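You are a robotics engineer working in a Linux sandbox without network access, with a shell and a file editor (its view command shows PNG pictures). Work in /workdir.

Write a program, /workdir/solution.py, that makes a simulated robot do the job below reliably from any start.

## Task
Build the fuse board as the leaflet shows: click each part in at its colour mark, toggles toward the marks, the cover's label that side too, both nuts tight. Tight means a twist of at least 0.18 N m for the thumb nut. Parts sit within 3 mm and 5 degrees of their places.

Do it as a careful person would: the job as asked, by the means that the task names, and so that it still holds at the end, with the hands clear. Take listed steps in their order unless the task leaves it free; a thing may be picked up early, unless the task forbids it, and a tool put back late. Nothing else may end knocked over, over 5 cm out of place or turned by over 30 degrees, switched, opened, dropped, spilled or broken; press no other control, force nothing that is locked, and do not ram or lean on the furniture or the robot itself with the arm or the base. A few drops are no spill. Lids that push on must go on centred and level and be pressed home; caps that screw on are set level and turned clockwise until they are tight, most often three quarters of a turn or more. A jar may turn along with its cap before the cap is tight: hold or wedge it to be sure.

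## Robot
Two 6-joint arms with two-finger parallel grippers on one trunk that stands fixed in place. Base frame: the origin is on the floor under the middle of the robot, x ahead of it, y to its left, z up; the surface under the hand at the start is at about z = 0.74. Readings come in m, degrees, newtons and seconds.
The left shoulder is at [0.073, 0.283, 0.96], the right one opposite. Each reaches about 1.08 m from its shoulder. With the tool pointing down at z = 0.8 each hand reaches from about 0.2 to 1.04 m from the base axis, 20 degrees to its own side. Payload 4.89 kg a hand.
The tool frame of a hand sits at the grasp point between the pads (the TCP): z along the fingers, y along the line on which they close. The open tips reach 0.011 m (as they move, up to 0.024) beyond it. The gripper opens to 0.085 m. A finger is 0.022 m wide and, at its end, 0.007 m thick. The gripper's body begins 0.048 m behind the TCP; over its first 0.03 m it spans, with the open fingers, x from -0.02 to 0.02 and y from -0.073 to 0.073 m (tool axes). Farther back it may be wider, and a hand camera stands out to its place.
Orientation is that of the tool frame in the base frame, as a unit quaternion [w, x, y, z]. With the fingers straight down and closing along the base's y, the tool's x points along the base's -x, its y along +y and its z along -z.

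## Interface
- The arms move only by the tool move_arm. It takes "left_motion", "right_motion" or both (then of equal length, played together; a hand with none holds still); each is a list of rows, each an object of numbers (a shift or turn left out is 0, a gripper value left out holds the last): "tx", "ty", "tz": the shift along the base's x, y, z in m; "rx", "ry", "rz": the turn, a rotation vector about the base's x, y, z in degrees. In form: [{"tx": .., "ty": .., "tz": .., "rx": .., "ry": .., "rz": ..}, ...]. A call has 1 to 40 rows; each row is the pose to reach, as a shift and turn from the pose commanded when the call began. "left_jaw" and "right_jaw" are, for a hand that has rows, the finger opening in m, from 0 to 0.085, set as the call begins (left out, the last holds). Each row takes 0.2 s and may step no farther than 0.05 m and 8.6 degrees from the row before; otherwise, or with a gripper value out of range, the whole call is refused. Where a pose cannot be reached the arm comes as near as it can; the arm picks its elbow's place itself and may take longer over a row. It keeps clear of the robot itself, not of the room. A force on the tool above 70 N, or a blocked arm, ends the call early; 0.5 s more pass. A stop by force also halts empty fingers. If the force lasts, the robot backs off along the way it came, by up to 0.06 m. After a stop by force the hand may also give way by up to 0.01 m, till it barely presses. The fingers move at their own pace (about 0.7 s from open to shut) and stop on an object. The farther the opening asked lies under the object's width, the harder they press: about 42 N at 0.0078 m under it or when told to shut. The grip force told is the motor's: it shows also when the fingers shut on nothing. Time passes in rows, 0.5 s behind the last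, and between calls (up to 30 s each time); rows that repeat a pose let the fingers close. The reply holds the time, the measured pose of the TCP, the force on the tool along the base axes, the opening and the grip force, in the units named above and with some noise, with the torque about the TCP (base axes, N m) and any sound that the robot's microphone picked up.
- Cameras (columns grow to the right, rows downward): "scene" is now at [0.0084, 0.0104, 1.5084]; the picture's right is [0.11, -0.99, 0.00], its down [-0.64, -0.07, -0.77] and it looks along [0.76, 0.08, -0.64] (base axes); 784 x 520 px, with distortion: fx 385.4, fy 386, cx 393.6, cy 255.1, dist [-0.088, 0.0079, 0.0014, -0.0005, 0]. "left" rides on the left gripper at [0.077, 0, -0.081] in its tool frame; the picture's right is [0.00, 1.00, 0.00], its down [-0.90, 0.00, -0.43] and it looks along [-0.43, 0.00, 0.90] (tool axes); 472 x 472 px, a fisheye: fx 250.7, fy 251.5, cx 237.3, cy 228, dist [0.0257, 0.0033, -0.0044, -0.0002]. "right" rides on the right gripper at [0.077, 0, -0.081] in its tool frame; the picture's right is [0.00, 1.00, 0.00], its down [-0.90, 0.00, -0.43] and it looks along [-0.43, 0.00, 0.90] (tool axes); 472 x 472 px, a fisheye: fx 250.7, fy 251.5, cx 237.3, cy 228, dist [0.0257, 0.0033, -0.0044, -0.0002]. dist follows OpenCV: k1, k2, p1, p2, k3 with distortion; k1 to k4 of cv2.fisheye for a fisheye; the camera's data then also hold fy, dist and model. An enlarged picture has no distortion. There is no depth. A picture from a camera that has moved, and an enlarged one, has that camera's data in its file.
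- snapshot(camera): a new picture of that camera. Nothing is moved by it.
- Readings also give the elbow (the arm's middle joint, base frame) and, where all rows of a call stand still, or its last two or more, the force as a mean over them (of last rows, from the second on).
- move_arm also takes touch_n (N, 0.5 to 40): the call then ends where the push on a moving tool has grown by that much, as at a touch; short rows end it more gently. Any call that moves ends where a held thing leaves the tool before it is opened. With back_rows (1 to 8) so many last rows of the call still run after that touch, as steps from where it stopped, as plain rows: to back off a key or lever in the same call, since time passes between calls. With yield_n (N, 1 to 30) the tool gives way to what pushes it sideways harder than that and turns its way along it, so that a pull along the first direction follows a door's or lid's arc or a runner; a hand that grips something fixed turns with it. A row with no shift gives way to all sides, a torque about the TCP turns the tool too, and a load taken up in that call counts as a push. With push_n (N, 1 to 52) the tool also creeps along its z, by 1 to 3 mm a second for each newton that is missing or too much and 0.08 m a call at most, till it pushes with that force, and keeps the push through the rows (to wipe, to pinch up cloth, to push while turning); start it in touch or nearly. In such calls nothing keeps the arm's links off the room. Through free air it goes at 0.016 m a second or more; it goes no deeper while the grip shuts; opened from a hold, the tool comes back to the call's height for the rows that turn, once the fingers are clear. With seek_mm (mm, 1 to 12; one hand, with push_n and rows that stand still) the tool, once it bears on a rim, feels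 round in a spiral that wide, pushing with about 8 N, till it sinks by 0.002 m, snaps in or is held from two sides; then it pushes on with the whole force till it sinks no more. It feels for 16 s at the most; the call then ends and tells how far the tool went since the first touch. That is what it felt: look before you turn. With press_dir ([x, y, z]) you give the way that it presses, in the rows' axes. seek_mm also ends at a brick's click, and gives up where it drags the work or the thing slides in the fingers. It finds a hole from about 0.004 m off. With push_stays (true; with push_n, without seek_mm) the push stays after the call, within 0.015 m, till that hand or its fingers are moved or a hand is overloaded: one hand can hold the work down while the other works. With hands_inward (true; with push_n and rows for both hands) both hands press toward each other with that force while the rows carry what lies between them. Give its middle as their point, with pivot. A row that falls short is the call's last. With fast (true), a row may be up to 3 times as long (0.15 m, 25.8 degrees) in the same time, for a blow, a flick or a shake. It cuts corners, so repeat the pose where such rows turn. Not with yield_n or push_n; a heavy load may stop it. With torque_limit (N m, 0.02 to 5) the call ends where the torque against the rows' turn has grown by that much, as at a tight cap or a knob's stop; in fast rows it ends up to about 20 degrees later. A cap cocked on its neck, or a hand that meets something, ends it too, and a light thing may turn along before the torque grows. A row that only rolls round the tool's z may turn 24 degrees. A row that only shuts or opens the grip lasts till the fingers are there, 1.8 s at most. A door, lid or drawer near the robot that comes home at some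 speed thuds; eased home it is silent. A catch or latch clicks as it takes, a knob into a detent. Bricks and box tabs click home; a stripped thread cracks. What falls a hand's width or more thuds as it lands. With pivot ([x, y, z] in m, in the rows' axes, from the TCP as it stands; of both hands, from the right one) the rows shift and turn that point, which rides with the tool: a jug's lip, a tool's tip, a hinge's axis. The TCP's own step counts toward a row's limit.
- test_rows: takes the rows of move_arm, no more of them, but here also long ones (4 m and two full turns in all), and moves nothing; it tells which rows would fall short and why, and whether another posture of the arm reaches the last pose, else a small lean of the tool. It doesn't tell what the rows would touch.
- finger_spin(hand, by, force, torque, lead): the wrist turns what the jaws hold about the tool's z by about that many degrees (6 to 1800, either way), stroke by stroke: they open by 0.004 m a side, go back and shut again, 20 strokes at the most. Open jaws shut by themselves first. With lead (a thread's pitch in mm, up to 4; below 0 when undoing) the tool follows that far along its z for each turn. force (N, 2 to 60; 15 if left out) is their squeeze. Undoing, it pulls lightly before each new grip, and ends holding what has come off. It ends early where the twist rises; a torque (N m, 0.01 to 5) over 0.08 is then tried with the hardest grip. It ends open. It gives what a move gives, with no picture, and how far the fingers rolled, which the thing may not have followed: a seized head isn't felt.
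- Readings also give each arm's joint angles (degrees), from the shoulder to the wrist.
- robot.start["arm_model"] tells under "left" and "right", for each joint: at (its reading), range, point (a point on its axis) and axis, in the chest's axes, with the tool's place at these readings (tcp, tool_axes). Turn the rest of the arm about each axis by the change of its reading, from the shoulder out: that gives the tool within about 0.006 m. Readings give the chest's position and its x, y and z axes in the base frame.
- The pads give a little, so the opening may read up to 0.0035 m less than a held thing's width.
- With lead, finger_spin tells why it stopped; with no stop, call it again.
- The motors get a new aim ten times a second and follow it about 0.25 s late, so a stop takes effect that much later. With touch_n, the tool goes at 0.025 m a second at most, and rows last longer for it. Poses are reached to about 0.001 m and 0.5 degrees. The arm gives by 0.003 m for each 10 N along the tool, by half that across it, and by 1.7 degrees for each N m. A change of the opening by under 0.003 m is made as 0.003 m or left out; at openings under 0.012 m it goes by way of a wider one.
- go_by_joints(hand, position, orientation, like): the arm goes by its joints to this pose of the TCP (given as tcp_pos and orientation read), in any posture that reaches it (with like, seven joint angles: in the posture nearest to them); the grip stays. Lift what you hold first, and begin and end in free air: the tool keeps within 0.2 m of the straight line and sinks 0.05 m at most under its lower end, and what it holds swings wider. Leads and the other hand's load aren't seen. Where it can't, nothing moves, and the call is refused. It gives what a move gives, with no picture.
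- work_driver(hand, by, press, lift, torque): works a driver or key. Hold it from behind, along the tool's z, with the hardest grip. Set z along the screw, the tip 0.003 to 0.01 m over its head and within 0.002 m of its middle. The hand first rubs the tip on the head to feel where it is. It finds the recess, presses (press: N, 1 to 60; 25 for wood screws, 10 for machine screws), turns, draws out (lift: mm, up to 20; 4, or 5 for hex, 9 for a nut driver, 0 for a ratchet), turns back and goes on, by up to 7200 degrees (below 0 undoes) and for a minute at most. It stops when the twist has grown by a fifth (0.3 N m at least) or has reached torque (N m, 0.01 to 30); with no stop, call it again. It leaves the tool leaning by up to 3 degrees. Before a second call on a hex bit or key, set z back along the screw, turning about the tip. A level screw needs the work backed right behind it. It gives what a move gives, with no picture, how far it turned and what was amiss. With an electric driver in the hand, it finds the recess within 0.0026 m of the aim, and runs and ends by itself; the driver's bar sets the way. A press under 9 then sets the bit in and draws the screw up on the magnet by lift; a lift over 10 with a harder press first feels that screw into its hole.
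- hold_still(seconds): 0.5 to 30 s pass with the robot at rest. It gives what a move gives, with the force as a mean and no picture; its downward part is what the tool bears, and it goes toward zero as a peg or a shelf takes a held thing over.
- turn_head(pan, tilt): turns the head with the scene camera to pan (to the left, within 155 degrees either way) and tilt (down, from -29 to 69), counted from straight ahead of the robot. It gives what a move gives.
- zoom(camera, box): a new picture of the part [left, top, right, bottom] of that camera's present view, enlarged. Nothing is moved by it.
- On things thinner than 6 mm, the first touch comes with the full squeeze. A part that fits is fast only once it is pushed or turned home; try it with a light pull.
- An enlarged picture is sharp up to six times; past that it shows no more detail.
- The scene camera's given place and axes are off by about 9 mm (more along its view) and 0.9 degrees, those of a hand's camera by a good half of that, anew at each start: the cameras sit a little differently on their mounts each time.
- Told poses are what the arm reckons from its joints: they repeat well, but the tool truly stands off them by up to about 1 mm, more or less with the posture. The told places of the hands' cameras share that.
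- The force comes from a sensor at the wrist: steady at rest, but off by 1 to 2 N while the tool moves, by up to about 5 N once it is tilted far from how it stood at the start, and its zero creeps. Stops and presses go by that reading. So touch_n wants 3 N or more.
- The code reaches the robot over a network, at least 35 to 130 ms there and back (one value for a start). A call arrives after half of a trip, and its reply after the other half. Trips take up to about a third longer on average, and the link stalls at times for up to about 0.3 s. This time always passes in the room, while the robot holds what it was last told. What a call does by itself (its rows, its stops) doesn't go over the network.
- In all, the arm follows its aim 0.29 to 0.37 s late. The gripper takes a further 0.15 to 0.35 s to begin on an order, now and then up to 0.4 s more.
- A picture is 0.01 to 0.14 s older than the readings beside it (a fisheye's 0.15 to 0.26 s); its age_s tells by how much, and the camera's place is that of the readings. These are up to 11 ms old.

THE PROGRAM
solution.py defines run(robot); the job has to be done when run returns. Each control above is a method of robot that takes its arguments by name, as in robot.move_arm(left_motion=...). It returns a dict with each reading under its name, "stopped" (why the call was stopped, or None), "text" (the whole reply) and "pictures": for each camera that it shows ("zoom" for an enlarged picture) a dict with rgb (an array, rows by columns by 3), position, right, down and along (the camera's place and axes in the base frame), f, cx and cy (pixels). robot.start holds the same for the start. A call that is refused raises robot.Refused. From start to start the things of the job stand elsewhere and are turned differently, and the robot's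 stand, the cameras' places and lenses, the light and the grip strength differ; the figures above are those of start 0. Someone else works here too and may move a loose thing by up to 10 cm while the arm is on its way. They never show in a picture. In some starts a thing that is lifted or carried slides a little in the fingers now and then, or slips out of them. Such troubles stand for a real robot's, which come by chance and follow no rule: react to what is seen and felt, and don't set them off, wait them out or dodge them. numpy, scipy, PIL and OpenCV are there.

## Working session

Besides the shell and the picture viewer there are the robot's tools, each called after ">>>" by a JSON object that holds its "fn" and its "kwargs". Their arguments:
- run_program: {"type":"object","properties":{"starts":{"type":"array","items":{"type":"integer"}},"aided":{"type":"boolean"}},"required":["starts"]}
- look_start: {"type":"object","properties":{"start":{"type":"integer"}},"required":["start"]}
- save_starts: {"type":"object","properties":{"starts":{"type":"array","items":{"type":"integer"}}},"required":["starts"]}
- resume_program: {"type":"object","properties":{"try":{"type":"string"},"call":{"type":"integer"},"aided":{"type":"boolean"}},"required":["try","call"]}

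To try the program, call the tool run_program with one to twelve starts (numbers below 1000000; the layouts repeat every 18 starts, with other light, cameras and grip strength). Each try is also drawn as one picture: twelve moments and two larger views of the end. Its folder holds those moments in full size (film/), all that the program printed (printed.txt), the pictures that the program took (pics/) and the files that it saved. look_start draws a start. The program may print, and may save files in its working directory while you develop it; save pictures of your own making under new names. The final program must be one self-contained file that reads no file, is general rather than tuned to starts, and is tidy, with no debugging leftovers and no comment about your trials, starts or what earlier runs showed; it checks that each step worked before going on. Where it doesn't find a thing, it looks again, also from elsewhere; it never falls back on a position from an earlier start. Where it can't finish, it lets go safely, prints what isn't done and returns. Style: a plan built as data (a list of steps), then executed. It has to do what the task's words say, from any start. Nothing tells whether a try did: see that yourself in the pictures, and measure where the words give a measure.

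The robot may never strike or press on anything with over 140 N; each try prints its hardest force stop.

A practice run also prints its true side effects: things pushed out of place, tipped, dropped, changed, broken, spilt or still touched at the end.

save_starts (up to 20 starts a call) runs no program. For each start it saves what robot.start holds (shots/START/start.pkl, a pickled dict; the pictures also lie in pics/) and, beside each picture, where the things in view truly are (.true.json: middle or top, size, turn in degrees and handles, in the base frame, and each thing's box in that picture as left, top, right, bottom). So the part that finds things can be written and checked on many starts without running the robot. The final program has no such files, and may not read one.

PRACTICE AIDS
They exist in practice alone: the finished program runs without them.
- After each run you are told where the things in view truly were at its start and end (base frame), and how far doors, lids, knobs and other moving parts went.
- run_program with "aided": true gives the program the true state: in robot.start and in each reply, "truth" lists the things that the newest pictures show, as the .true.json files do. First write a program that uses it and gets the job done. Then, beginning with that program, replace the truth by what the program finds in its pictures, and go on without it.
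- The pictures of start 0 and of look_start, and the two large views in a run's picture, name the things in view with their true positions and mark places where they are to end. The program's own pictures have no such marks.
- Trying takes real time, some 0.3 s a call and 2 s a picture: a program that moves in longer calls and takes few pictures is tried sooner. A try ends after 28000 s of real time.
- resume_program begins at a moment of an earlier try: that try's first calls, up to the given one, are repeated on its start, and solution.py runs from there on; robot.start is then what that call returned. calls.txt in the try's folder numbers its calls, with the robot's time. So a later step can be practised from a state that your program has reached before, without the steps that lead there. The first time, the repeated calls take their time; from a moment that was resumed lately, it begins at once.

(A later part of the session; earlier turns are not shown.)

```bash
cd /workdir && sed -n 520,1000p solution.py
```

```text
def match_edges(shape, T, view, span):
    """Look for the visible edges of the thing at T, up to `span` metres to either side."""
    e, eye = shape.edges, apply(inv(T), view.eye)
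    distance = np.linalg.norm(eye - e.point, axis=1)
    sight = (eye - e.point) / distance[:, None]
    facing = dots(e.faces, sight[:, None])
    scale = view.f / apply(inv(view.T) @ T, shape.middle)[2]
    reach = float(np.clip(span * scale, 2, 30))
    wide = (facing * e.depths * scale > 1.2 * reach + 1) & (facing > 0.1)
    crease = ~e.flat & (facing > 0).all(1)
    usable = np.where(e.flat, facing[:, 0] > 0.25, wide.any(1)) & (abs(dots(e.way, sight)) < 0.95)
    usable &= (e.colour != BLACK) | ((e.faces @ T[2, :3]).min(1) > -0.7)      # black is lost in its own shadow

    # A rounded edge shows its outline a little inside the corner.
    corner = e.faces.sum(1)
    side = unit(np.cross(e.way, sight))
    out = np.where((e.flat | (facing[:, 0] > facing[:, 1]))[:, None], e.faces[:, 1], e.faces[:, 0])
    side *= np.sign(dots(side, out))[:, None]
    bulge = np.where((crease & wide.all(1))[:, None], unit(corner), side)
    point = e.point + np.where(e.flat[:, None], 0, e.rounding[:, None] * (bulge - corner))

    k = np.nonzero(usable)[0]
    probe = e.point[k] + 0.3 * MM * np.where(e.flat[k, None], e.faces[k, 0], corner[k])
    k = k[shape.solid.nearest(eye, probe - eye) > 1]
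    k = k[view.shows(apply(T, point[k]), reach + 3)]
    if not len(k):
        return Matches(view, point[k], np.zeros((0, 2)), np.zeros((0, 2)), np.zeros(0), k, k)
    pixel = view.project(apply(T, point[k]))
    along = unit(view.project(apply(T, point[k] + MM * e.way[k])) - pixel)
    normal = along[:, ::-1] * (-1, 1)
    normal *= np.sign(dots(normal, view.project(apply(T, point[k] + MM * side[k])) - pixel))[:, None]

    steps = np.arange(-reach - 3, reach + 3.01, 0.5)
    line = pixel[:, None] + steps[:, None] * normal[:, None]
    rgb = sum(view.sample(line + o * along[:, None]) for o in (-1.5, 0, 1.5)) / 3
    slope = np.linalg.norm(rgb[:, 7:-5] - rgb[:, 5:-7], axis=2)
    steps = steps[6:-6]
    inside = LIKENESS[e.colour[k, None], colour_labels(rgb)[:, :-12]] > 0
    score = slope * np.where(inside, 1, 0.3) * np.exp(-0.5 * (steps / reach) ** 2)
    score[:, 1:-1] *= (slope[:, 1:-1] >= slope[:, :-2]) & (slope[:, 1:-1] >= slope[:, 2:])
    best = score[:, 1:-1].argmax(1) + 1
    rows = np.arange(len(k))
    near = np.clip(best[:, None] + np.arange(-3, 4), 0, len(steps) - 1)
    peak = np.maximum(slope[rows[:, None], near] - 0.6 * slope[rows, best][:, None], 0) + 1e-9
    pixel = pixel + normal * ((peak * steps[near]).sum(1) / peak.sum(1))[:, None]
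    weight = np.where(crease & wide.all(1), 0.5, 1)[k] / scale
    found = score[rows, best] > 0.015
    return Matches(view, point[k][found], pixel[found], normal[found], weight[found], k[found], k)


def misses(m, T):
    """How far (m) the matched edge points of the thing at T lie from where they were found."""
    return dots(m.view.project(apply(T, m.point)) - m.pixel, m.normal) * m.weight


# How far a thing may lie off a guess: shifts (m) and turns (radians) along three axes.
ON_TABLE = np.array([0.01, 0.01, 0.0005, 0.004, 0.004, 0.2])
ON_BOARD = np.array([0.002, 0.002, 0.0005, 0.002, 0.002, 0.003])
IN_FINGERS = np.array([0.002, 0.0005, 0.002, 0.004, 0.03, 0.004])
ANYHOW = np.array([0.01, 0.01, 0.01, 0.2, 0.2, 0.2])
EDGE_NOISE = 0.0005

Fit = namedtuple("Fit", "T support count")


def fit(shape, guess, views, spans, loose, axes=None):
    """Refine a pose on the edges in the views, searching over ever smaller spans (mm).

    `support` is the share of the `count` visible edge points that were found where they belong.
    """
    pivot, x, T = pose(apply(guess, shape.middle), axes), np.zeros(6), guess
    for span in spans:
        found = [match_edges(shape, T, view, span * MM) for view in views]
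        for _ in range(4):
            miss = np.concatenate([misses(m, T) for m in found])
            slopes = np.concatenate([miss_slopes(m, T, pivot) for m in found])
            weight = 1 / (1 + (miss / (0.3 * span * MM)) ** 2) / EDGE_NOISE ** 2
            x = x - np.linalg.solve(slopes.T * weight @ slopes + np.diag(loose ** -2),
                                    slopes.T @ (weight * miss) + x / loose ** 2)
            T = pivot @ twist(x) @ inv(pivot) @ guess
    near = sum((abs(misses(m, T)) < np.maximum(0.8 * m.weight, 0.3 * MM)).sum() for m in found)
    count = sum(len(m.sought) for m in found)
    return Fit(T, near / max(count, 1), count)


def miss_slopes(m, T, pivot):
    """How the misses change with shifts along, and turns about, the axes of `pivot`."""
    points, camera = apply(T, m.point), m.view.T
    local = apply(inv(camera), points)
    across = np.c_[m.normal, -dots(m.normal, local[:, :2]) / local[:, 2]] * (m.view.f * m.weight / local[:, 2])[:, None]
    across = across @ camera[:3, :3].T
    return np.c_[across @ pivot[:3, :3], np.cross(points - pivot[:3, 3], across) @ pivot[:3, :3]]


def calibrate(shape, sightings, guess, loose, noise=EDGE_NOISE):
    """Find the mount of one camera, and the pose of a thing, from pairs of a view and the pose it seems to show."""
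    camera, x = sightings[0][0].camera, np.zeros(12)
    spread = np.r_[loose, [0.007] * 3, [0.012] * 3]

    def settle(x):
        camera.mount = twist(x[6:] * spread[6:])
        return guess @ twist(x[:6] * spread[:6])

    def residuals(x):
        T = settle(x)
        miss = np.concatenate([misses(m, T) for m in found])
        return np.r_[np.sign(miss) * np.sqrt(np.log1p((miss / scale) ** 2)) * scale / noise, x]

    found = [match_edges(shape, T, view, MM) for view, T in sightings]
    for scale in (0.05, 0.5 * MM, 0.3 * MM):
        x = least_squares(residuals, x, max_nfev=12).x
        T = settle(x)
        found = [match_edges(shape, T, view, 1.2 * MM) for view, _ in sightings]
    return fit(shape, T, [view for view, _ in sightings], (1,), loose)


# ---------------------------------------------------------------- finding a shape by its colours

def sight_grid(view, centre, radius, count):
    """Rays from the eye through a square grid round `centre`, and the labels seen along them."""
    ahead = unit(centre - view.eye)
    side = unit(np.cross(ahead, view.T[:3, 1]))
    steps = np.linspace(-radius, radius, count)
    points = centre + steps[:, None, None] * np.cross(ahead, side) + steps[None, :, None] * side
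    return (points - view.eye).reshape(-1, 3), view.labels(points)


# How well a thing's colours agree with a picture (-1 to 1), the share of it that is in sight, and
# the pixels' labels where it should show each of its colours.
Agreement = namedtuple("Agreement", "match shown labels")


def colour_match(shape, T, *views):
    pairs = []
    for view in views:
        rays, labels = sight_grid(view, apply(T, shape.middle), 1.15 * shape.radius, 90)
        expected, depth = shape.colours_seen(T, view.eye, rays)
        body = expected >= 0
        in_sight = depth[body] < view.blinds.nearest(view.eye, rays[body])
        pairs.append((expected[body], np.where(in_sight, labels.ravel()[body], HIDDEN)))
    expected, labels = np.concatenate(pairs, 1)
    shown = labels != HIDDEN
    return Agreement(LIKENESS[expected, labels].sum() / max(shown.sum(), 1), shown.sum() / max(len(shown), 1),
                     {colour: labels[shown & (expected == colour)] for colour in set(shape.colours)})


Spot = namedtuple("Spot", "worth match T")


def spot(shape, stances, view, place, margin):
    """Find the thing within `margin` of a place on a level surface, in one of some stances.

    A stance is a pose with the thing's middle over the origin. `worth` is the area (m2) that it explains.
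    """
    cell = shape.radius / 17
    half, extra = 20, int(np.ceil(margin / cell))
    centre = place + Z * np.mean([apply(T, shape.middle)[2] for T in stances])
    rays, labels = sight_grid(view, centre, (half + extra) * cell, 2 * (half + extra) + 1)
    labels[(view.blinds.nearest(view.eye, rays) < 1).reshape(labels.shape)] = HIDDEN
    rays = rays.reshape(*labels.shape, 3)
    inner = rays[extra:len(rays) - extra, extra:len(rays) - extra].reshape(-1, 3)
    evidence = {c: LIKENESS[c][labels] for c in set(shape.colours)}
    own = (np.max(list(evidence.values()), 0) > 0.5).astype(np.float32)
    best = Spot(-np.inf, -1, None)
    for stance in stances:
        middle = apply(stance, shape.middle)
        T = shift(*(centre - middle)) @ stance
        expected = shape.colours_seen(T, view.eye, inner)[0].reshape(2 * half + 1, -1)
        body = (expected >= 0).astype(np.float32)
        score = sum(cv2.matchTemplate(e, (expected == c).astype(np.float32), cv2.TM_CCORR) for c, e in evidence.items())
        score -= 0.3 * cv2.matchTemplate(own, cv2.dilate(body, np.ones((5, 5))) - body, cv2.TM_CCORR)
        row, column = np.unravel_index(score.argmax(), score.shape)
        if score[row, column] * cell ** 2 > best.worth:
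            ray = rays[row + half, column + half]
            found = view.eye + ray * (place[2] + middle[2] - view.eye[2]) / ray[2]
            best = Spot(score[row, column] * cell ** 2, score[row, column] / body.sum(), shift(*(found - middle)) @ stance)
    return best


def turned_about(rests, step):
    return [turn(Z, angle) @ rest for rest in rests for angle in np.arange(0, 360, step)]


def stance_of(shape, T, height):
    """The pose T brought over the origin, from a surface at that height."""
    return shift(*-(apply(T, shape.middle) * (1, 1, 0) + height * Z)) @ T


def spot_finely(shape, guess, view, height, margin=0.01):
    """As `spot`, close to a guess on a surface at that height."""
    stances = [turn(Z, angle) @ stance_of(shape, guess, height) for angle in range(-9, 10, 3)]
    return spot(shape, stances, view, np.r_[apply(guess, shape.middle)[:2], height], margin)


class Plan:
    """A view redrawn as seen from above, for things that lie at the height z."""

    def __init__(self, view, low, high, z, cell):
        xs, ys = (np.arange(low[k], high[k], cell) for k in (0, 1))
        self.points = np.stack(np.broadcast_arrays(xs[:, None], ys[None], z), 2)
        self.cell, self.labels = cell, view.labels(self.points)
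        for corners in view.blinds.corners().reshape(-1, 8, 3):
            if (apply(inv(view.T), corners)[:, 2] > 0.02).any() and corners[:, 2].min() < view.eye[2] - 0.02:
                drop = np.minimum(corners[:, 2:] - view.eye[2], -0.002)
                shadow = (view.eye + (corners - view.eye) * (z - view.eye[2]) / drop)[:, :2]
                hull = cv2.convexHull(np.int32(np.clip((shadow - low[:2])[:, ::-1] / cell, -3e4, 3e4)))
                cv2.fillConvexPoly(self.labels, hull, HIDDEN)

    def blobs(self, colour, least):
        """The points of each patch of that colour with at least that area (m2), the largest first."""
        mask = (LIKENESS[colour] > 0.5)[self.labels].astype(np.uint8)
        mask = cv2.morphologyEx(mask, cv2.MORPH_OPEN, np.ones((3, 3)))
        _, index, stats, _ = cv2.connectedComponentsWithStats(mask)
        areas = stats[:, cv2.CC_STAT_AREA] * self.cell ** 2
        return [self.points[index == k] for k in np.argsort(-areas) if k > 0 and areas[k] > least]


# ---------------------------------------------------------------- the arms

DOWN = pose(axes=np.diag([-1.0, 1.0, -1.0]))
HAND_CAMERA = pose((0.077, 0, -0.081), np.array([(0, 1, 0), (-0.9024, 0, -0.4308), (-0.4308, 0, 0.9024)]).T)
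WIDEST = 0.085


def tip_reach(opening):
    """How far the finger tips reach beyond the TCP: the fingers swing on links."""
    return np.sqrt(0.05715 ** 2 - (opening / 2 - 0.005) ** 2) - 0.0328


@functools.lru_cache(256)
def gripper_boxes(opening):
    """The gripper in its tool frame; the first two boxes are the pads."""
    g, tip = opening / 2 / MM, tip_reach(opening) / MM
    finger = [(11, g, g + 7, tip - 37.5, tip), (7, g + 7, g + 13.5, tip - 37.5, tip - 6),
              (15, g, g + 31, tip - 60, tip - 37.5), (19.5, g / 2, g + 12, -84, tip - 55),
              (14, g + 12, max(g + 33, 66), -93, tip - 55)]
    spans = [(-x, x, s * y0, s * y1, z0, z1) for x, y0, y1, z0, z1 in finger for s in (-1, 1)]
    return Boxes.from_mm(spans + [(-20, 20, -42, 42, -100, -48), (-38, 38, -38, 38, -190, -100),
                                  (-53, -28, -19, 19, -118, -81), (35, 97, -17, 17, -125, -75)])


class Arm:
    """Kinematics of one arm, elbow up. Joints: pan, shoulder, elbow and the three of the wrist."""

    def __init__(self, model, chest):
        point, axis = np.array(model["point"]), np.array(model["axis"])
        self.side = np.sign(axis[0][2])
        self.base = point[0] + chest
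        self.upper, self.fore = (np.linalg.norm(np.cross(point[b] - point[a], axis[1])) for a, b in ((1, 3), (3, 4)))
        self.aside = (point[5] - point[0]) @ axis[1]
        self.wrist = abs((point[6] - point[5]) @ axis[5])
        self.tool = abs((np.array(model["tcp"]) - point[5]) @ axis[6])
        self.limits = np.delete(np.array(model["range"]), 2, 0) + (2, -2)
        self.limits[0, 1] = 58          # short of the trunk,
        self.limits[2, 0] = 14          # of a straight elbow,
        self.limits[4] = 25, 147        # and of the wrist's dead point and housing

    def _frames(self, q):
        pan = shift(*self.base) @ turn(Z, self.side * q[0])
        upper = pan @ turn(Y, q[1])
        fore = upper @ shift(z=self.upper) @ turn(Y, q[2])
        wrist = fore @ shift(z=self.fore) @ turn(Y, -q[3])
        tool = (wrist @ shift(self.wrist, self.aside) @ turn(X, -self.side * (q[4] - 90))
                @ turn(Z, -self.side * q[5]) @ DOWN @ shift(z=self.tool))
        return upper, fore, wrist, tool

    def tool_pose(self, q):
        return self._frames(q)[3]

    def solve(self, T, offsets):
        """For the tool at T, shifted by each offset: the joint angles, and the degrees left to their nearest limit."""
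        x, y, z = (T[:3, 3] + offsets - self.tool * T[:3, 2] - self.base).T
        radius = np.hypot(x, y)
        pan = np.arctan2(y, x) - np.arcsin(self.aside / np.maximum(radius, abs(self.aside)))
        c, s, axes = np.cos(pan), np.sin(pan), (T @ DOWN)[:3, :3]
        across = np.outer(axes[1], c) - np.outer(axes[0], s)
        pitch = np.arctan2(axes[0, 2] * c + axes[1, 2] * s, axes[2, 2])
        lean, roll = np.arcsin(np.clip(-across[2], -1, 1)), np.arctan2(across[0], across[1])
        out, up = x * c + y * s - self.wrist * np.cos(pitch), z + self.wrist * np.sin(pitch)
        cosine = np.clip((out ** 2 + up ** 2 - self.upper ** 2 - self.fore ** 2) / (2 * self.upper * self.fore), -1, 1)
        elbow = np.arccos(cosine)
        shoulder = np.arctan2(out, up) - np.arctan2(self.fore * np.sin(elbow), self.upper + self.fore * cosine)
        q = np.degrees([self.side * pan, shoulder, elbow, shoulder + elbow - pitch,
                        np.pi / 2 - self.side * lean, -self.side * roll]).T
        slack = np.minimum(q - self.limits[:, 0], self.limits[:, 1] - q).min(1)
        return q, np.where(radius > abs(self.aside) + 0.1, slack, -1)

    def joints(self, T):
        """The joint angles that put the tool at T, or None."""
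        q, slack = self.solve(T, np.zeros((1, 3)))
        return q[0] if slack[0] > 0 else None

    def links(self, q):
        """Boxes round the arm's links, from the wrist inward."""
        upper, fore, wrist, tool = self._frames(q)
        s, aside = self.side, self.aside / MM
        return Boxes.join([
            Boxes.from_mm([(-40, 40, -40, 40, -self.tool / MM - 58, -190)]).at(tool),
            Boxes.from_mm([(-58, self.wrist / MM, aside - 40, aside + 40, -40, 40),
                           (-42, 42, -50 * s, aside, -42, 42)]).at(wrist),
            Boxes.from_mm([(-45, 45, -38 * s, 52 * s, 0, self.fore / MM)]).at(fore),
            Boxes.from_mm([(-60, 60, 0, 210 * s, -60, self.upper / MM + 60)]).at(upper)])


# ---------------------------------------------------------------- the robot's readings, pictures and moves

ROW_KEYS, ROW_SHIFT, ROW_TURN = ("tx", "ty", "tz", "rx", "ry", "rz"), 0.048, 8.4


def spaced(start, poses, step=ROW_SHIFT):
    """Rows from `start` along a path of poses, as long as the robot allows them."""
    def length(A, B):
        distance, angle = apart(A, B)
        return max(distance / step, angle / ROW_TURN)

    fine = [start]
    for goal in poses:
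        origin, count = fine[-1], int(4 * length(fine[-1], goal)) + 1
        fine += [between(origin, goal, (k + 1) / count) for k in range(count)]
    rows = [start]
    for here, following in zip(fine, fine[1:]):
        if length(rows[-1], following) > 1:
            rows.append(here)
    return rows[1:] + fine[-1:]


class Rig:
    def __init__(self, robot):
        self.robot, self.state = robot, dict(robot.start)
        self.arms = {hand: Arm(robot.start["arm_model"][hand], np.array(robot.start["chest position"])) for hand in HANDS}
        self.lenses = dict(robot.start["pictures"])
        self.cameras = {name: Camera(name) for name in self.lenses}
        self.perch = {hand: inv(self.tool(hand)) @ told_camera_pose(self.lenses[hand]) for hand in HANDS}
        self.signs = ""         # what was heard, and why calls were stopped

    def call(self, control, **arguments):
        try:
            reply = getattr(self.robot, control)(**arguments)
        except self.robot.Refused as refusal:
            raise Setback(f"{control} was refused: {refusal}") from refusal
        self.state.update(reply)
        self.signs += f"{reply.get('heard') or ''}{reply.get('stopped') or ''}"
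        return reply

    def tool(self, hand):
        w, x, y, z = self.state[hand + "_orientation"]
        return pose(self.state[hand + "_tcp_pos"], Rotation.from_quat([x, y, z, w]).as_matrix())

    def joints(self, hand):
        return np.delete(self.state[hand + "_joint angles"], 2)

    def opening(self, hand):
        return self.state[hand + "_opening"]

    def force(self, hand):
        return np.array(self.state[hand + "_ft_force"])

    def body(self, hand):
        return Boxes.join([gripper_boxes(self.opening(hand)).at(self.tool(hand)), self.arms[hand].links(self.joints(hand))])

    def follow(self, hand, poses, step=ROW_SHIFT, rest=1, **options):
        """Take the tool along a path and let it rest there for some rows; returns why it was stopped, or None."""
        base = self.tool(hand)
        rows = spaced(base, poses, step)
        rows += rows[-1:] * rest
        while rows:
            batch = list(itertools.takewhile(lambda T: apart(base, T)[1] < 170, rows[:40]))
            motion = [np.r_[T[:3, 3] - base[:3, 3], np.degrees(rotvec(T @ inv(base)))] for T in batch]
            motion = [dict(zip(ROW_KEYS, row.round(5).tolist())) for row in motion]
            stopped = self.call("move_arm", **{hand + "_motion": motion}, **options)["stopped"]
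            if stopped:
                return stopped
            base, rows = batch[-1], rows[len(batch):]
        return None

    def move(self, hand, poses, within=0.002, **options):
        """As `follow`, where anything but arriving is a setback."""
        for way in (poses, poses[-1:], poses[-1:]):
            stopped = self.follow(hand, way, **options)
            distance, angle = apart(self.tool(hand), poses[-1])
            if stopped or distance > 0.02:
                break
            if distance < within and angle < 0.5 + within / MM / 2:
                return
        if stopped or distance > 0.004 or angle > 2.5:
            raise Setback(f"the {hand} hand did not arrive ({stopped or 'out of reach'})")

    def set_jaws(self, hand, opening):
        self.follow(hand, [self.tool(hand)], rest=0, **{hand + "_jaw": float(np.clip(opening, 0, WIDEST))})

    def press(self, hand, force, **options):
        """Push straight down with that force."""
        return self.follow(hand, [self.tool(hand)], rest=8, push_n=force, press_dir=[0, 0, -1], **options)

    def turn_head(self, pan, tilt):
        self.call("turn_head", pan=float(pan), tilt=float(tilt))
        self.lenses["scene"] = self.call("snapshot", camera="scene")["pictures"]["scene"]

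    def camera_pose(self, name):
        told = self.tool(name) @ self.perch[name] if name in HANDS else told_camera_pose(self.lenses[name])
        return told @ self.cameras[name].mount

    def look(self, name, points=None, detail=np.inf):
        """A view of some points (or of all there is), with about `detail` metres to a pixel."""
        lens = self.lenses[name]
        size = np.array(np.shape(lens["rgb"])[1::-1])
        low, high, f = -0.55 * size / lens["f"], 0.55 * size / lens["f"], 0
        if points is not None:
            local = apply(inv(self.camera_pose(name)), points)
            flat = np.clip(local[:, :2] / np.maximum(local[:, 2:], 0.01), low, high)
            low, high = flat.min(0) - 0.02, flat.max(0) + 0.02
            f = min(np.linalg.norm(local.mean(0)) / detail, 5 * lens["f"])
        counts = np.maximum(np.ceil((high - low) * f / size - 0.25), 1).astype(int)
        half = 0.52 * size * ((high - low) / counts / size).max()
        tiles = []
        for index in itertools.product(*map(range, counts)):
            centre = low + (high - low) * (np.array(index) + 0.5) / counts
            grid = np.stack(np.meshgrid(*np.linspace(centre - half, centre + half, 5).T, [1], indexing="ij"), 3)
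            u, v = raw_pixels(lens, grid.reshape(-1, 3)).T.reshape(2, 5, 5)
            first = np.clip((u[0].max(), v[:, 0].max()), 0, size - 12)
            last = np.clip((u[-1].min() + 1, v[:, -1].min() + 1), first + 12, size)
            tiles.append(self.call("zoom", camera=name, box=np.r_[first, last].astype(int).tolist())["pictures"]["zoom"])
        return View(stitch(tiles), self.cameras[name], Boxes.join(self.body(hand) for hand in HANDS))

    def path(self, hand, start, goal, carried, obstacles):
        """A free way between two poses that is nowhere lower than its ends, or None.

        The tool turns as it does when the joints go straight there; `carried` is what rides with it.
        """
        arm = self.arms[hand]
        first, last = arm.solve(start, np.zeros((1, 3)))[0][0], arm.joints(goal)
        if last is None:
            return None
        count = int(max(abs(last - first).max() / 6, apart(start, goal)[0] / 0.03)) + 2
        floor = min(carried.at(T).lowest() for T in (start, goal))
        for hump, pull in ((0, 0), (0.06, 0), (0.03, 0.1), (0.15, 0.1), (0.1, 0.25), (0.3, 0.25)):
            poses = []
            for share in np.arange(1, count) / count:
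                T = arm.tool_pose(first + share * (last - first))
                bulge = np.sin(np.pi * share) ** 0.7 * (hump * Z + pull * unit((arm.base - T[:3, 3]) * (1, 1, 0)))
                for position in (between(start, goal, share)[:3, 3], T[:3, 3]):
                    there = pose(position + bulge, T[:3, :3])
                    there = raised(there, max(0, floor - carried.at(there).lowest()))
                    q = arm.joints(there)
                    if q is not None and Boxes.join([carried.at(there), arm.links(q)]).clears(obstacles):
                        poses.append(there)
                        break
                else:
                    break
            else:
                return poses + [goal]
        return None


# ---------------------------------------------------------------- what stands on the table

def guess_white(view):
    rgb = view.rgb.reshape(-1, 3)
    dimmest = rgb.min(1)
    return np.median(rgb[dimmest >= np.percentile(dimmest, 98.5)], 0)


def board_white(view, board):
    """The colour of the board's floor round its marks."""
    xs = np.arange(-90, 91, 3) * MM
    floor = np.stack(np.broadcast_arrays(xs[None], np.array([[-38], [-34], [-61]]) * MM, FLOOR * MM), 2)
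    rgb = (view.sample(view.project(apply(board, floor))) * view.camera.white).reshape(-1, 3)
    return np.median(rgb[rgb.sum(1) >= np.percentile(rgb.sum(1), 60)], 0)


class Table:
    """The table's top (a frame in its middle, x away from the robot) and the room round it.

    `backdrop` is so much of the leaflet as can be left out of a picture without losing a part at its foot.
    """

    LEAFLET_WIDTH, LEAFLET_LENGTH, LEAFLET_LEAN = 418, 300, 28

    def __init__(self, view, z):
        patches = Plan(view, (0.1, -1.3), (1.7, 1.3), z, 0.004).blobs(TABLE, 0.2)
```

```bash
cd /workdir && sed -n 1000,1500p solution.py
```

```text
        patches = Plan(view, (0.1, -1.3), (1.7, 1.3), z, 0.004).blobs(TABLE, 0.2)
        if not patches:
            raise Setback("no table in sight")
        corners = cv2.boxPoints(cv2.minAreaRect(np.float32(patches[0][:, :2])))
        self.T = shift(*corners.mean(0), z) @ turn(Z, (heading(corners[1] - corners[0]) + 45) % 90 - 45)
        self.z, self.half = z, abs(apply(inv(self.T), patches[0])[:, :2]).max(0)
        x, y = self.half / MM
        walls = Boxes.from_mm([(x, x + 300, -y - 300, y + 300, -700, 1500), (-x, x, -y - 400, -y - 120, -700, 1500),
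                               (-x, x, y + 120, y + 400, -700, 1500)])
        self.top = Boxes.from_mm([(5 - x, x - 5, 5 - y, y - 5, -40, 0)]).at(self.T)
        sheet, w = self._leaflet(view), self.LEAFLET_WIDTH / 2
        self.leaflet, self.backdrop = (Boxes.from_mm([(6, 100, -w, w, low, self.LEAFLET_LENGTH)]).at(sheet) for low in (0, 45))
        self.room = Boxes.join([walls.at(self.T), self.leaflet])

    def _leaflet(self, view):
        """The leaflet's frame, found by the outline that has the table's colour outside it and nowhere inside."""
        w, lean = self.LEAFLET_WIDTH / 2, turn(Y, self.LEAFLET_LEAN)
        is_table = colour_labels(view.rgb / view.camera.white) == TABLE

        def outline(by):
            foot = [(0, y, -by) for y in np.linspace(10 - w, w - 10, 20)]
            sides = [(0, sign * (w + by), up) for sign in (-1, 1) for up in np.linspace(10, 90, 8)]
            return apply(lean, np.array(foot + sides) * MM)

        def count(points, places):
            pixels = np.clip(view.project(apply(self.T, points + places[:, None])).round(), 0, view.size - 1).astype(int)
            return is_table[pixels[..., 1], pixels[..., 0]].sum(1)

        centre, middle, score = np.array([self.half[0] / 2, 0, 0]), 0, 0
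        for step, reach, angles in ((12 * MM, (16, 40), range(-20, 21, 4)), (2 * MM, (8, 8), range(-3, 4))):
            places = centre + step * np.array([(i, j, 0) for i in range(-reach[0], reach[0] + 1)
                                               for j in range(-reach[1], reach[1] + 1)])
            band, angles = 1.5 * step / MM + 3, middle + np.array(angles)
            scores = np.array([count(apply(turn(Z, a), outline(band)), places)
                               - 3 * count(apply(turn(Z, a), outline(-band)), places) for a in angles])
            score = scores.max()
            rows, columns = np.nonzero(scores == score)
            middle, centre = np.median(angles[rows]), np.median(places[columns], 0)
        if score < 12:
            raise Setback("no leaflet in sight")
        return self.T @ shift(*centre) @ turn(Z, middle) @ lean

    def inset(self, points):
        """How far inside the table's edges points lie."""
        return (self.half - abs(apply(inv(self.T), points)[..., :2])).min(-1)

    def corners(self):
        return apply(self.T, [(a * self.half[0], b * self.half[1], 0) for a in (-1, 1) for b in (-1, 1)])

    def plan(self, view, above):
        corners = self.corners()
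        plan = Plan(view, corners.min(0), corners.max(0), self.z + above, 0.0015)
        plan.labels[self.inset(plan.points) < 0.004] = HIDDEN
        return plan


def find_board(view, table):
    """The board's pose, from its red mark and the rest of its colours."""
    best = None
    bare = copy.copy(view)
    bare.blinds = table.leaflet
    for blob in table.plan(bare, FLOOR * MM).blobs(RED, 150e-6):
        red = np.r_[blob.mean(0)[:2], table.z]
        marks = np.array([(x + d * w / 3, -51, FLOOR) for x, w, _ in RAIL_MARKS for d in (-1, 0, 1)]) * MM
        poses = [shift(*red) @ turn(Z, a) @ shift(-marks[1, 0], -marks[1, 1]) for a in range(0, 360, 2)]
        seen = view.labels(np.array([apply(T, marks) for T in poses]))
        hits = (LIKENESS[np.repeat([colour for _, _, colour in RAIL_MARKS], 3), seen] > 0.5).sum(1)
        if hits.max() >= 15:
            T = poses[int(np.median(np.nonzero(hits == hits.max())[0]))]
            found = fit(BOARD, T, [view], (6, 4, 3, 2, 1.5), ON_TABLE * (1, 1, 20, 3, 3, 1))
            if best is None or found.support > best.support:
                best = found
    if best is None or best.support < 0.4:
        raise Setback("no board in sight")
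    return best.T


class Thing:
    """A part of some kind at the pose T; `askew` if it does not simply rest on the table."""

    def __init__(self, kind, T, askew=False):
        self.kind, self.T, self.askew = kind, T, askew

    @property
    def middle(self):
        return apply(self.T, self.kind.shape.middle)

    @property
    def boxes(self):
        return (self.kind.shape.hull if self.kind is COVER else self.kind.shape.solid).at(self.T)


Sighting = namedtuple("Sighting", "score thing")


def tells(kind, labels):
    """Whether the labels seen where a part should show its telling colour are of that colour, and of none unlike it."""
    others = np.isin(labels, [colour for colour in (RED, GREEN, BLUE) if LIKENESS[kind.colour, colour] < 0])
    return len(labels) >= 30 and (LIKENESS[kind.colour, labels] > 0.5).mean() > 0.3 and others.mean() < 0.08


def judge(kind, guess, views, spans, loose=ON_TABLE, least=0.45):
    """Fit a part near a guess, read either way round; it scores up to 1 by its edges and colours."""
    best = Sighting(0, Thing(kind, guess))
    for reading in kind.readings:
        found = fit(kind.shape, guess @ reading, views, spans, loose)
        match, shown, labels = colour_match(kind.shape, found.T, *views)
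        score = (found.support + match) / 2
        if found.count >= 20 * len(views) and min(found.support, match, shown) > least and tells(kind, labels[kind.colour]):
            best = max(best, Sighting(score, Thing(kind, found.T)), key=lambda s: s.score)
    return best


def sightings_at(blob, kind, view, table):
    """What a patch of a part's telling colour may be: that part in its two likeliest rests."""
    place, margin = np.r_[blob.mean(0)[:2], table.z], 0.7 * kind.shape.radius + np.ptp(blob, axis=0).max() / 4
    spots = sorted((spot(kind.shape, turned_about([rest], 15), view, place, margin) for rest in kind.rests),
                   key=lambda s: -s.match)
    spans = (12, 7, 4, 2.5, 1.5) if kind is COVER else (4, 2.5, 1.5)
    return [judge(kind, spot_finely(kind.shape, s.T, view, table.z).T, [view], spans)
            for s in spots[:3] if s.match > max(0.3, spots[0].match - 0.2)]


def find_parts(view, table, wanted, within, doubtful, least_score):
    """Look on the table for parts of the wanted kinds (a list, with repeats).

    What is known already belongs among the view's blinds. Only what lies wholly in the picture and `within`
    so far of the point under the camera counts, and nothing near the `doubtful` points.
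    """
    def promising(blob):
        least = 0.05 if kind is COVER else 0
        return least < np.ptp(blob, axis=0).max() < 6 * kind.shape.radius and np.hypot(*(blob.mean(0) - view.eye)[:2]) < within

    def credible(thing):
        alone = thing.boxes.grown(-3 * MM).clears(Boxes.join([view.blinds, table.leaflet]))
        doubted = any(np.linalg.norm(thing.middle - point) < 0.03 for point in doubtful)
        return alone and not doubted and table.inset(thing.middle) > -0.005

    wanted, found = list(wanted), []
    for kind in [kind for kind in KINDS if kind in wanted]:
        blobs = list(filter(promising, table.plan(view, 0.015).blobs(kind.colour, 100e-6)))
        sightings = [s for blob in blobs[:12] for s in sightings_at(blob, kind, view, table)]
        for score, thing in sorted(sightings, key=lambda s: -s.score):
            if kind in wanted and score > least_score and credible(thing):
                view = view.behind(thing.boxes.grown(MM))
                if HIDDEN not in view.labels(thing.boxes.grown(4 * MM).corners()[None]):
                    wanted.remove(kind)
                    found.append(thing)
    return found


def find_moved(shape, T, view):
    """Fit a large thing that stood on the table at T; unless that is convincing, try all round."""
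    def refine(guess):
        return fit(shape, guess, [view], (3, 2, 1.2, 0.8), ON_BOARD)

    def best_round(centre, xs, ys, angles):
        guesses = [centre @ shift(x * MM, y * MM) @ turn(Z, a) for x, y, a in itertools.product(xs, ys, angles)]
        fits = sorted((fit(shape, guess, [view], (4, 3), ON_TABLE) for guess in guesses), key=lambda f: -f.support)
        return max((refine(f.T) for f in fits[:4]), key=lambda f: f.support)

    there = refine(T)
    if there.support > 0.68:
        return there
    elsewhere = best_round(T, (-5, 0, 5), (-5, 0, 5), (0,))
    if elsewhere.support < 0.55:
        rough = spot(shape, turned_about([stance_of(shape, T, T[2, 3])], 6), view, T[:3, 3], 0.13).T
        rough = best_round(rough, range(-18, 19, 6), range(-12, 13, 6), (-4, 0, 4))
        elsewhere = max(elsewhere, best_round(rough.T, range(-20, 21, 5), (-5, 0, 5), (0,)), key=lambda f: f.support)
    return elsewhere if elsewhere.support > there.support + 0.1 and elsewhere.count > there.count / 2 else there


def find_in_fingers(shape, tool, held, view):
    """The pose of a part in the tool's frame, near `held` or slid between the pads; None if it is not there."""
    def refine(guess):
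        found = fit(shape, tool @ guess, [view], (3, 1.8, 1.2, 0.8), IN_FINGERS, tool[:3, :3])
        return found.support + colour_match(shape, found.T, view).match, found

    score, found = refine(held)
    if found.count < 30:
        return held
    if found.support < 0.65:
        pads = shift(z=0.01)
        guesses = [shift(x, 0, z) @ pads @ turn(Y, angle) @ inv(pads) @ held for x in np.arange(-2, 3) * 0.005
                   for z in np.arange(-1, 4) * 0.005 for angle in (-40, -28, -18, -9, 0, 9, 18, 28, 40)]
        guesses.sort(key=lambda guess: -colour_match(shape, tool @ guess, view).match)
        other, elsewhere = max(map(refine, guesses[:6]), key=lambda pair: pair[0])
        if other > score + 0.15:
            found = elsewhere
    return inv(tool) @ found.T if found.support > 0.4 else None


# ---------------------------------------------------------------- finding a part that lies anyhow

class Comparison:
    """A view, on a coarse grid, beside what the known boxes would look like in it.

    `gain` tells for each colour and cell how much better that colour explains the picture.
    """

    def __init__(self, view, boxes, colours, stride):
        self.view, self.stride = view, stride
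        pixels = np.dstack(np.meshgrid(*(np.arange(0, n, stride) for n in view.size)))
        self.rays = np.dstack([(pixels - view.centre) / view.f, np.ones(pixels.shape[:2])]) @ view.T[:3, :3].T
        known, self.depth = np.full(pixels.shape[:2], HIDDEN), np.full(pixels.shape[:2], np.inf)
        boxes, colours = Boxes.join([boxes, view.blinds]), np.r_[colours, [HIDDEN] * len(view.blinds)]
        for k, corners in enumerate(view.project(boxes.corners()).reshape(-1, 8, 2) / stride):
            (u0, v0), (u1, v1) = np.clip([corners.min(0), corners.max(0) + 1], 0, 1e4).astype(int)
            window = np.s_[v0:v1, u0:u1]
            depth = boxes[k:k + 1].entries(view.eye, self.rays[window].reshape(-1, 3)).reshape(known[window].shape)
            known[window][depth < self.depth[window]] = colours[k]
            self.depth[window] = np.minimum(self.depth[window], depth)
        self.seen = np.where(known == HIDDEN, HIDDEN, colour_labels(view.sample(pixels)))
        self.seen[[0, -1]] = self.seen[:, [0, -1]] = HIDDEN
        near = np.array([cv2.dilate(np.uint8(known == colour), np.ones((3, 3))) for colour in COLOURS])
        likeness = LIKENESS[:, self.seen]
        self.gain = likeness - np.where(near, likeness, -1).max(0)

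    def news(self, colour):
        """Where that colour is seen and was not expected."""
        return cv2.morphologyEx(np.uint8((self.seen == colour) & (self.gain[colour] > 0.2)), cv2.MORPH_OPEN, np.ones((3, 3)))

    def patches(self, colour, least):
        """The place of each unexpected patch of that colour with at least that area (m2), the largest first."""
        count, index = cv2.connectedComponents(self.news(colour))
        areas = [((self.depth[index == k] * self.stride / self.view.f) ** 2).sum() for k in range(1, count)]
        return [self.view.eye + (self.rays[index == k] * (self.depth[index == k, None] - 0.015)).mean(0)
                for k in np.argsort(areas)[::-1] + 1 if areas[k - 1] > least]

    def cells(self, points):
        """The row and column of points, and whether they lie before what is known."""
        local = apply(inv(self.view.T), points)
        depth = np.maximum(local[..., 2], 1e-4)
        u, v = (np.clip((self.view.centre[k] + self.view.f * local[..., k] / depth) / self.stride + 0.5,
                        0, self.depth.shape[1 - k] - 1).astype(int) for k in (0, 1))
        return v, u, depth < self.depth[v, u] + 0.003


class Relief:
    """How high the known boxes reach round a place."""

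    def __init__(self, boxes, place, reach):
        self.low, self.cell = place[:2] - reach, reach / 150
        self.heights = np.zeros((301, 301), np.float32)
        for corners in sorted(boxes.corners().reshape(-1, 8, 3), key=lambda c: c[:, 2].max()):
            outline = cv2.convexHull(np.int32((corners[:, :2] - self.low) / self.cell))
            cv2.fillConvexPoly(self.heights, outline, float(corners[:, 2].max()))
        self.heights = cv2.erode(self.heights, np.ones((3, 3)))

    def clearance(self, points):
        cells = np.clip((points[..., :2] - self.low) / self.cell, 0, 300).astype(int)
        return points[..., 2] - self.heights[cells[..., 1], cells[..., 0]]


def poses_explaining(kind, comparisons, relief, place, rests, tilt):
    """Poses of a part near a place that best explain what is unexpected in some views, by a random search.

    It starts from some rests of the part, tilted by about so many radians.
    """
    rng, shape = np.random.default_rng(0), kind.shape
    points, normals, colours, area = shape.skin(300, rng)
    anchor = points[colours == kind.colour].mean(0)

    def gains(axes, where):
        world = (points - anchor) @ axes.transpose(0, 2, 1) + where[:, None]
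        total = -0.7 * len(comparisons) * np.clip(-relief.clearance(world) / 0.004 - 0.25, 0, 1).sum(1)
        for c in comparisons:
            facing = np.maximum(np.einsum("nij,ni->nj", axes, unit(c.view.eye - where)) @ normals.T, 0)
            v, u, shown = c.cells(world)
            total += (facing * shown * c.gain[colours, v, u]).sum(1)
        return total * area / len(comparisons)

    grid = place + np.stack(np.meshgrid(*[np.arange(-60, 61, 3) * MM] * 3), 3)
    votes = sum(c.news(kind.colour)[v, u] * shown for c in comparisons for v, u, shown in [c.cells(grid)])
    votes = (votes * (relief.clearance(grid) > 0)).astype(float)
    if votes.max() < 2:
        return []
    chance = gaussian_filter(votes ** 4, 1.5).ravel() ** 3
    where = rng.choice(grid.reshape(-1, 3), 10000 if tilt else 2000, p=chance / chance.sum())
    spins = Rotation.from_rotvec(rng.uniform(0, 2 * np.pi, (len(where), 1)) * Z)
    tilts = Rotation.from_rotvec(tilt * rng.normal(size=(len(where), 3)))
    axes = (spins * tilts).as_matrix() @ rng.choice(rests, len(where))[:, :3, :3]
    freedom = 0.3 * np.array([tilt > 0, tilt > 0, 1])
    best = np.concatenate([gains(axes[k:k + 1000], where[k:k + 1000]) for k in range(0, len(where), 1000)])
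    for keep, spread in zip(np.geomspace(*((100, 20) if tilt else (20, 5)), 16).astype(int), np.geomspace(1, 0.1, 16)):
        order = np.argsort(-best)[:keep]
        axes, where, best = axes[order], where[order], best[order]
        for k in range(keep):
            sizes = spread * rng.uniform(0, 1, (2, 40, 1))
            turned = Rotation.from_rotvec(freedom * sizes[0] * rng.normal(size=(40, 3))).as_matrix() @ axes[k]
            shifted = where[k] + (0.003 + 0.08 * shape.radius) * sizes[1] * rng.normal(size=(40, 3))
            tried = gains(turned, shifted)
            if tried.max() > best[k]:
                axes[k], where[k], best[k] = turned[tried.argmax()], shifted[tried.argmax()], tried.max()
    poses = []
    for k in np.argsort(-best):
        T = pose(where[k], axes[k]) @ shift(*-anchor)
        distinct = all(apart(T @ alike, U)[1] > 10 for U in poses for alike in kind.alike)
        if distinct and best[k] > max(100e-6, 0.6 * best.max()):
            poses.append(T)
    return poses[:6 if tilt else 3]


def find_anyhow(kind, comparisons, relief, place, blinds):
    """The best sighting of a part that lies near a place, flat or tilted; it scores 0 if there is none."""
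    views, best = [c.view.behind(blinds) for c in comparisons], Sighting(0, None)
    flips = [shift(*kind.shape.middle) @ turn(axis, 180) @ shift(*-kind.shape.middle) for axis in (X, Y)]
    spans = (15, 10, 7) * (kind is COVER) + (5, 3, 2, 1.2)
    for rests, tilt in [([rest], 0) for rest in kind.rests] + [(kind.rests, 0.3), (kind.rests, 2)]:
        guesses = poses_explaining(kind, comparisons, relief, place, rests, tilt)
        guesses += [guess @ flip for guess in guesses[:bool(tilt)] for flip in flips]
        best = max([best] + [judge(kind, guess, views, spans, ANYHOW, 0.35) for guess in guesses], key=lambda s: s.score)
        if tilt and (best.score > 0.8 or not guesses):
            break
    return best


# ---------------------------------------------------------------- choosing grips and stops on the way

JAW_ROOM = 0.011            # the jaws open this much wider than a part
CRUISE = 0.095              # between places, nothing on the tool is lower than this over the table
STEEPEST = 60               # the most that the tool leans from straight down

# The tool at T in a part's frame, closing on `width`, may be shifted by any of `offsets`. For each,
# `contact` is the middle of the pads' patch on the part and `cost` grows as that patch shrinks.
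Grip = namedtuple("Grip", "T width offsets contact cost")


def way_out(tool):
    """The most upward direction in which open fingers can leave a part."""
    return unit(Z - tool[2, 1] * tool[:3, 1])


@functools.lru_cache(2)
def grips_of(kind):
    grips = []
    for rank, (axis, span) in enumerate(kind.zones):
        zone = Boxes.from_mm([span])
        centre, half = zone.centre[0], zone.half[0]
        width, (u, v) = 2 * half @ axis, np.eye(3)[axis == 0]
        steps = np.linspace(-1, 1, 29)[1::2]
        face = (steps[:, None, None] * (half @ u) * u + steps[:, None] * (half @ v) * v).reshape(-1, 3)
        for angle in np.radians(np.arange(0, 360, 5)):
            along = np.cos(angle) * u + np.sin(angle) * v
            side = np.cross(axis, along)
            s, d = face @ side, face @ along
            sides = np.arange(-9, 10) * 1.5 * MM
            depths = np.arange(d.min() + 0.005, min(d.max() + 0.008, d.min() + 0.04), MM)
            tips = np.stack(np.meshgrid(sides, depths), 2).reshape(-1, 2)
            covered = (abs(s - tips[:, :1]) < 0.011) & (d < tips[:, 1:]) & (d > tips[:, 1:] - 0.0375)
            area = covered.mean(1) * 4 * (half @ u) * (half @ v)
            contact = centre + covered @ face / np.maximum(covered.sum(1), 1)[:, None]
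            offsets = tips @ np.array([side, along])
            for sign in (1, -1):
                T = pose(centre - tip_reach(width) * along, np.array([sign * side, sign * axis, along]).T)
                free = gripper_boxes(min(width + 0.004, WIDEST)).at(T).gaps(kind.shape.solid, offsets, most=0.002) > 0.0015
                good = free & (area > 35e-6)
                if good.any():
                    cost = 120e-6 / area[good] + abs(tips[good, 0]) / 0.03 + 0.8 * min(rank, 3)
                    grips.append(Grip(T, width, offsets[good], contact[good], cost))
    return grips


class Place:
    """A pose of a part, with the cost of holding it there in each grip.

    `leaning` is the usual lean of the tool; its camera should be toward the `open_side`, if there is one.
    """

    def __init__(self, planner, T, leaning=50, steepest=STEEPEST, open_side=np.zeros(3)):
        self.planner, self.T, self.leaning, self.open_side, self.known = planner, T, leaning, open_side, {}
        down = -np.array([grip.T[:3, 2] for grip in planner.grips]) @ np.array([(T @ a)[2, :3] for a in planner.kind.alike]).T
        self.lean = np.degrees(np.arccos(np.clip(down, -1, 1)))
        self.usable = self.lean < steepest + 1

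    def costs(self, hand, k):
        """For each offset of grip k: the least cost, and the turn among those alike that gives it."""
        if (hand, k) not in self.known:
            kind, grip = self.planner.kind, self.planner.grips[k]
            costs = np.full((len(kind.alike), len(grip.offsets)), np.inf)
            for a in np.nonzero(self.usable[k])[0]:
                T = self.T @ kind.alike[a]
                costs[a] = (self.planner.holding_costs(hand, k, T) + (self.lean[k, a] / self.leaning) ** 2
                            + 2 * ((T @ grip.T)[:3, 0] @ self.open_side < 0))
            self.known[hand, k] = costs.min(0), costs.argmin(0)
        return self.known[hand, k]


# A hand takes a part (read as being at `source`) with the tool at `grip` in its frame, closing from
# `opening` to `width`, and sets it at `target`.
Carry = namedtuple("Carry", "cost hand grip opening width source target final")


class Planner:
    """Finds how a part gets to its seat: at once, or set down and gripped anew on the way.

    To get a part out of a corner, the fingers may come closer than usual by `squeeze`.
    """

    def __init__(self, bench, step, without=None, grips=None, squeeze=0.0):
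        self.bench, self.kind, self.grips, self.squeeze = bench, step.kind, grips or grips_of(step.kind), squeeze
        self.board, self.clutter = bench.board_boxes().grown(1.5 * MM - squeeze), bench.clutter(without).grown(-1.6 * squeeze)
        self.obstacles = bench.obstacles(without)
        self.surroundings = Boxes.join([self.obstacles, bench.table.top])
        board = bench.board["scene"]
        self.seat = Place(self, board @ step.seat, 18, step.steepest, board[:3, 0] * step.aside)
        self.routes, self.exits = {}, {}

    def opening(self, grip):
        return min(grip.width + JAW_ROOM - 1.5 * self.squeeze, WIDEST)

    def can_leave(self, k, way):
        """For each offset of grip k: whether the open fingers pass the part itself along a way in its frame."""
        grip, key = self.grips[k], (k, *way.round(2))
        if key not in self.exits:
            fingers = gripper_boxes(self.opening(grip)).at(grip.T)
            self.exits[key] = fingers.gaps(self.kind.shape.solid, grip.offsets, CRUISE * way, 0.002) > 0.0015
        return self.exits[key]

    def holding_costs(self, hand, k, T):
        """For each offset of grip k on the part at T: the cost, or inf where the hand cannot come down there."""
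        grip = self.grips[k]
        tool, offsets = T @ grip.T, grip.offsets @ T[:3, :3].T
        arm, way, barred = self.bench.rig.arms[hand], way_out(tool), np.full(len(offsets), np.inf)
        shut, wide = (gripper_boxes(opening).at(tool) for opening in (grip.width, self.opening(grip)))
        good = min(shut.lowest(), wide.lowest()) + offsets[:, 2] - self.bench.table.z >= 0.002
        if not good.any():
            return barred
        rise = max(0.05, self.bench.table.z + CRUISE - self.kind.shape.hull.at(T).lowest()) + 0.01
        (low, low_slack), (high, high_slack) = (arm.solve(tool, offsets + by * way) for by in (-0.003, rise))
        good &= (np.minimum(low_slack, high_slack) > 4) & (abs(low - high).max(1) < 60)
        if not good.any():
            return barred
        n = np.nonzero(good)[0][good.sum() // 2]
        links = Boxes.join([arm.links(low[n]), arm.links(high[n])])
        good &= links.gaps(self.surroundings, offsets - offsets[n], most=0.005) > 0.004
        if not good.any():
            return barred
        room, free = (Boxes.join([shut, wide]).gaps(boxes, offsets, CRUISE * way, most)
                      for boxes, most in ((self.clutter, 0.006), (self.board, MM)))
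        good &= (room > 0) & (free > 0) & self.can_leave(k, way @ T[:3, :3])
        lever = np.linalg.norm((apply(T, grip.contact) - apply(T, self.kind.shape.middle))[:, :2], axis=1)
        strain = (np.maximum(0, 40 - low[:, 2]) / 25) ** 2 + (np.maximum(0, abs(low[:, 5]) - 120) / 60) ** 2
        cost = lever / 0.02 + (1 - room / 0.006) + strain + (hand == "left") * 0.05 + self.bench.shyness(hand, tool)
        return np.where(good, cost, np.inf)

    def carry(self, source, target):
        """The cheapest single carry between two places, or None."""
        best = None
        shared = np.nonzero(source.usable.any(1) & target.usable.any(1))[0]
        floor = [self.grips[k].cost.min() + sum((p.lean[k].min() / p.leaning) ** 2 for p in (source, target)) for k in shared]
        for least, k in sorted(zip(floor, shared)):
            for hand in HANDS if best is None or least + 0.5 < best.cost else ():
                grip, (taking, a) = self.grips[k], source.costs(hand, k)
                if np.isfinite(taking).any():
                    setting, b = target.costs(hand, k)
                    costs = grip.cost + taking + setting
                    n = costs.argmin()
                    if costs[n] < (best.cost if best else np.inf):
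                        best = Carry(costs[n], hand, shift(*grip.offsets[n]) @ grip.T, self.opening(grip), grip.width,
                                     source.T @ self.kind.alike[a[n]], target.T @ self.kind.alike[b[n]], target is self.seat)
        return best

    def stops(self):
        """Places on the table where the part may be set down, upright or on its side; the handiest first."""
        stops = []
        for point in self.bench.free_spots(self.kind.shape.radius, self.obstacles):
            for rest in self.kind.rests[:3]:
                for angle in (0, 180, 90, 270, 45, 135, 225, 315)[::2 if len(self.kind.alike) > 1 else 1]:
                    T = shift(*point) @ turn(Z, angle) @ rest
                    if self.kind.shape.hull.at(T).grown(0.005).clears(self.obstacles, CRUISE * Z):
                        stops.append(Place(self, T))
        return stops

    def route(self, place, carries, enough=10):
        """The first carry of a cheap way to the seat in so many carries (with the cost of all), or None."""
        if (place, carries) not in self.routes:
            found = [self.carry(place, self.seat)] if carries == 1 else []
            for stop in self.stops if carries > 1 else ():
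                onward = stop is not place and self.route(stop, carries - 1, 1)
                first = onward and self.carry(place, stop)
                if first:
                    found.append(first._replace(cost=first.cost + onward.cost))
                    if len(found) == enough:
                        break
            self.routes[place, carries] = min(filter(None, found), key=lambda c: c.cost, default=None)
        return self.routes[place, carries]

    def next_carry(self, thing):
        """The first carry for a loose part; one that lies askew or in a corner is first set down squarely."""
        place = Place(self, thing.T)
        if any(np.isfinite(place.costs(hand, k)[0]).any() for k in np.nonzero(place.usable.any(1))[0] for hand in HANDS):
            for carries in range(2 if thing.askew or self.squeeze else 1, 5):
                if self.route(place, carries):
                    return self.route(place, carries)
        return None


# ---------------------------------------------------------------- what is known of the bench, and how it is learnt
```

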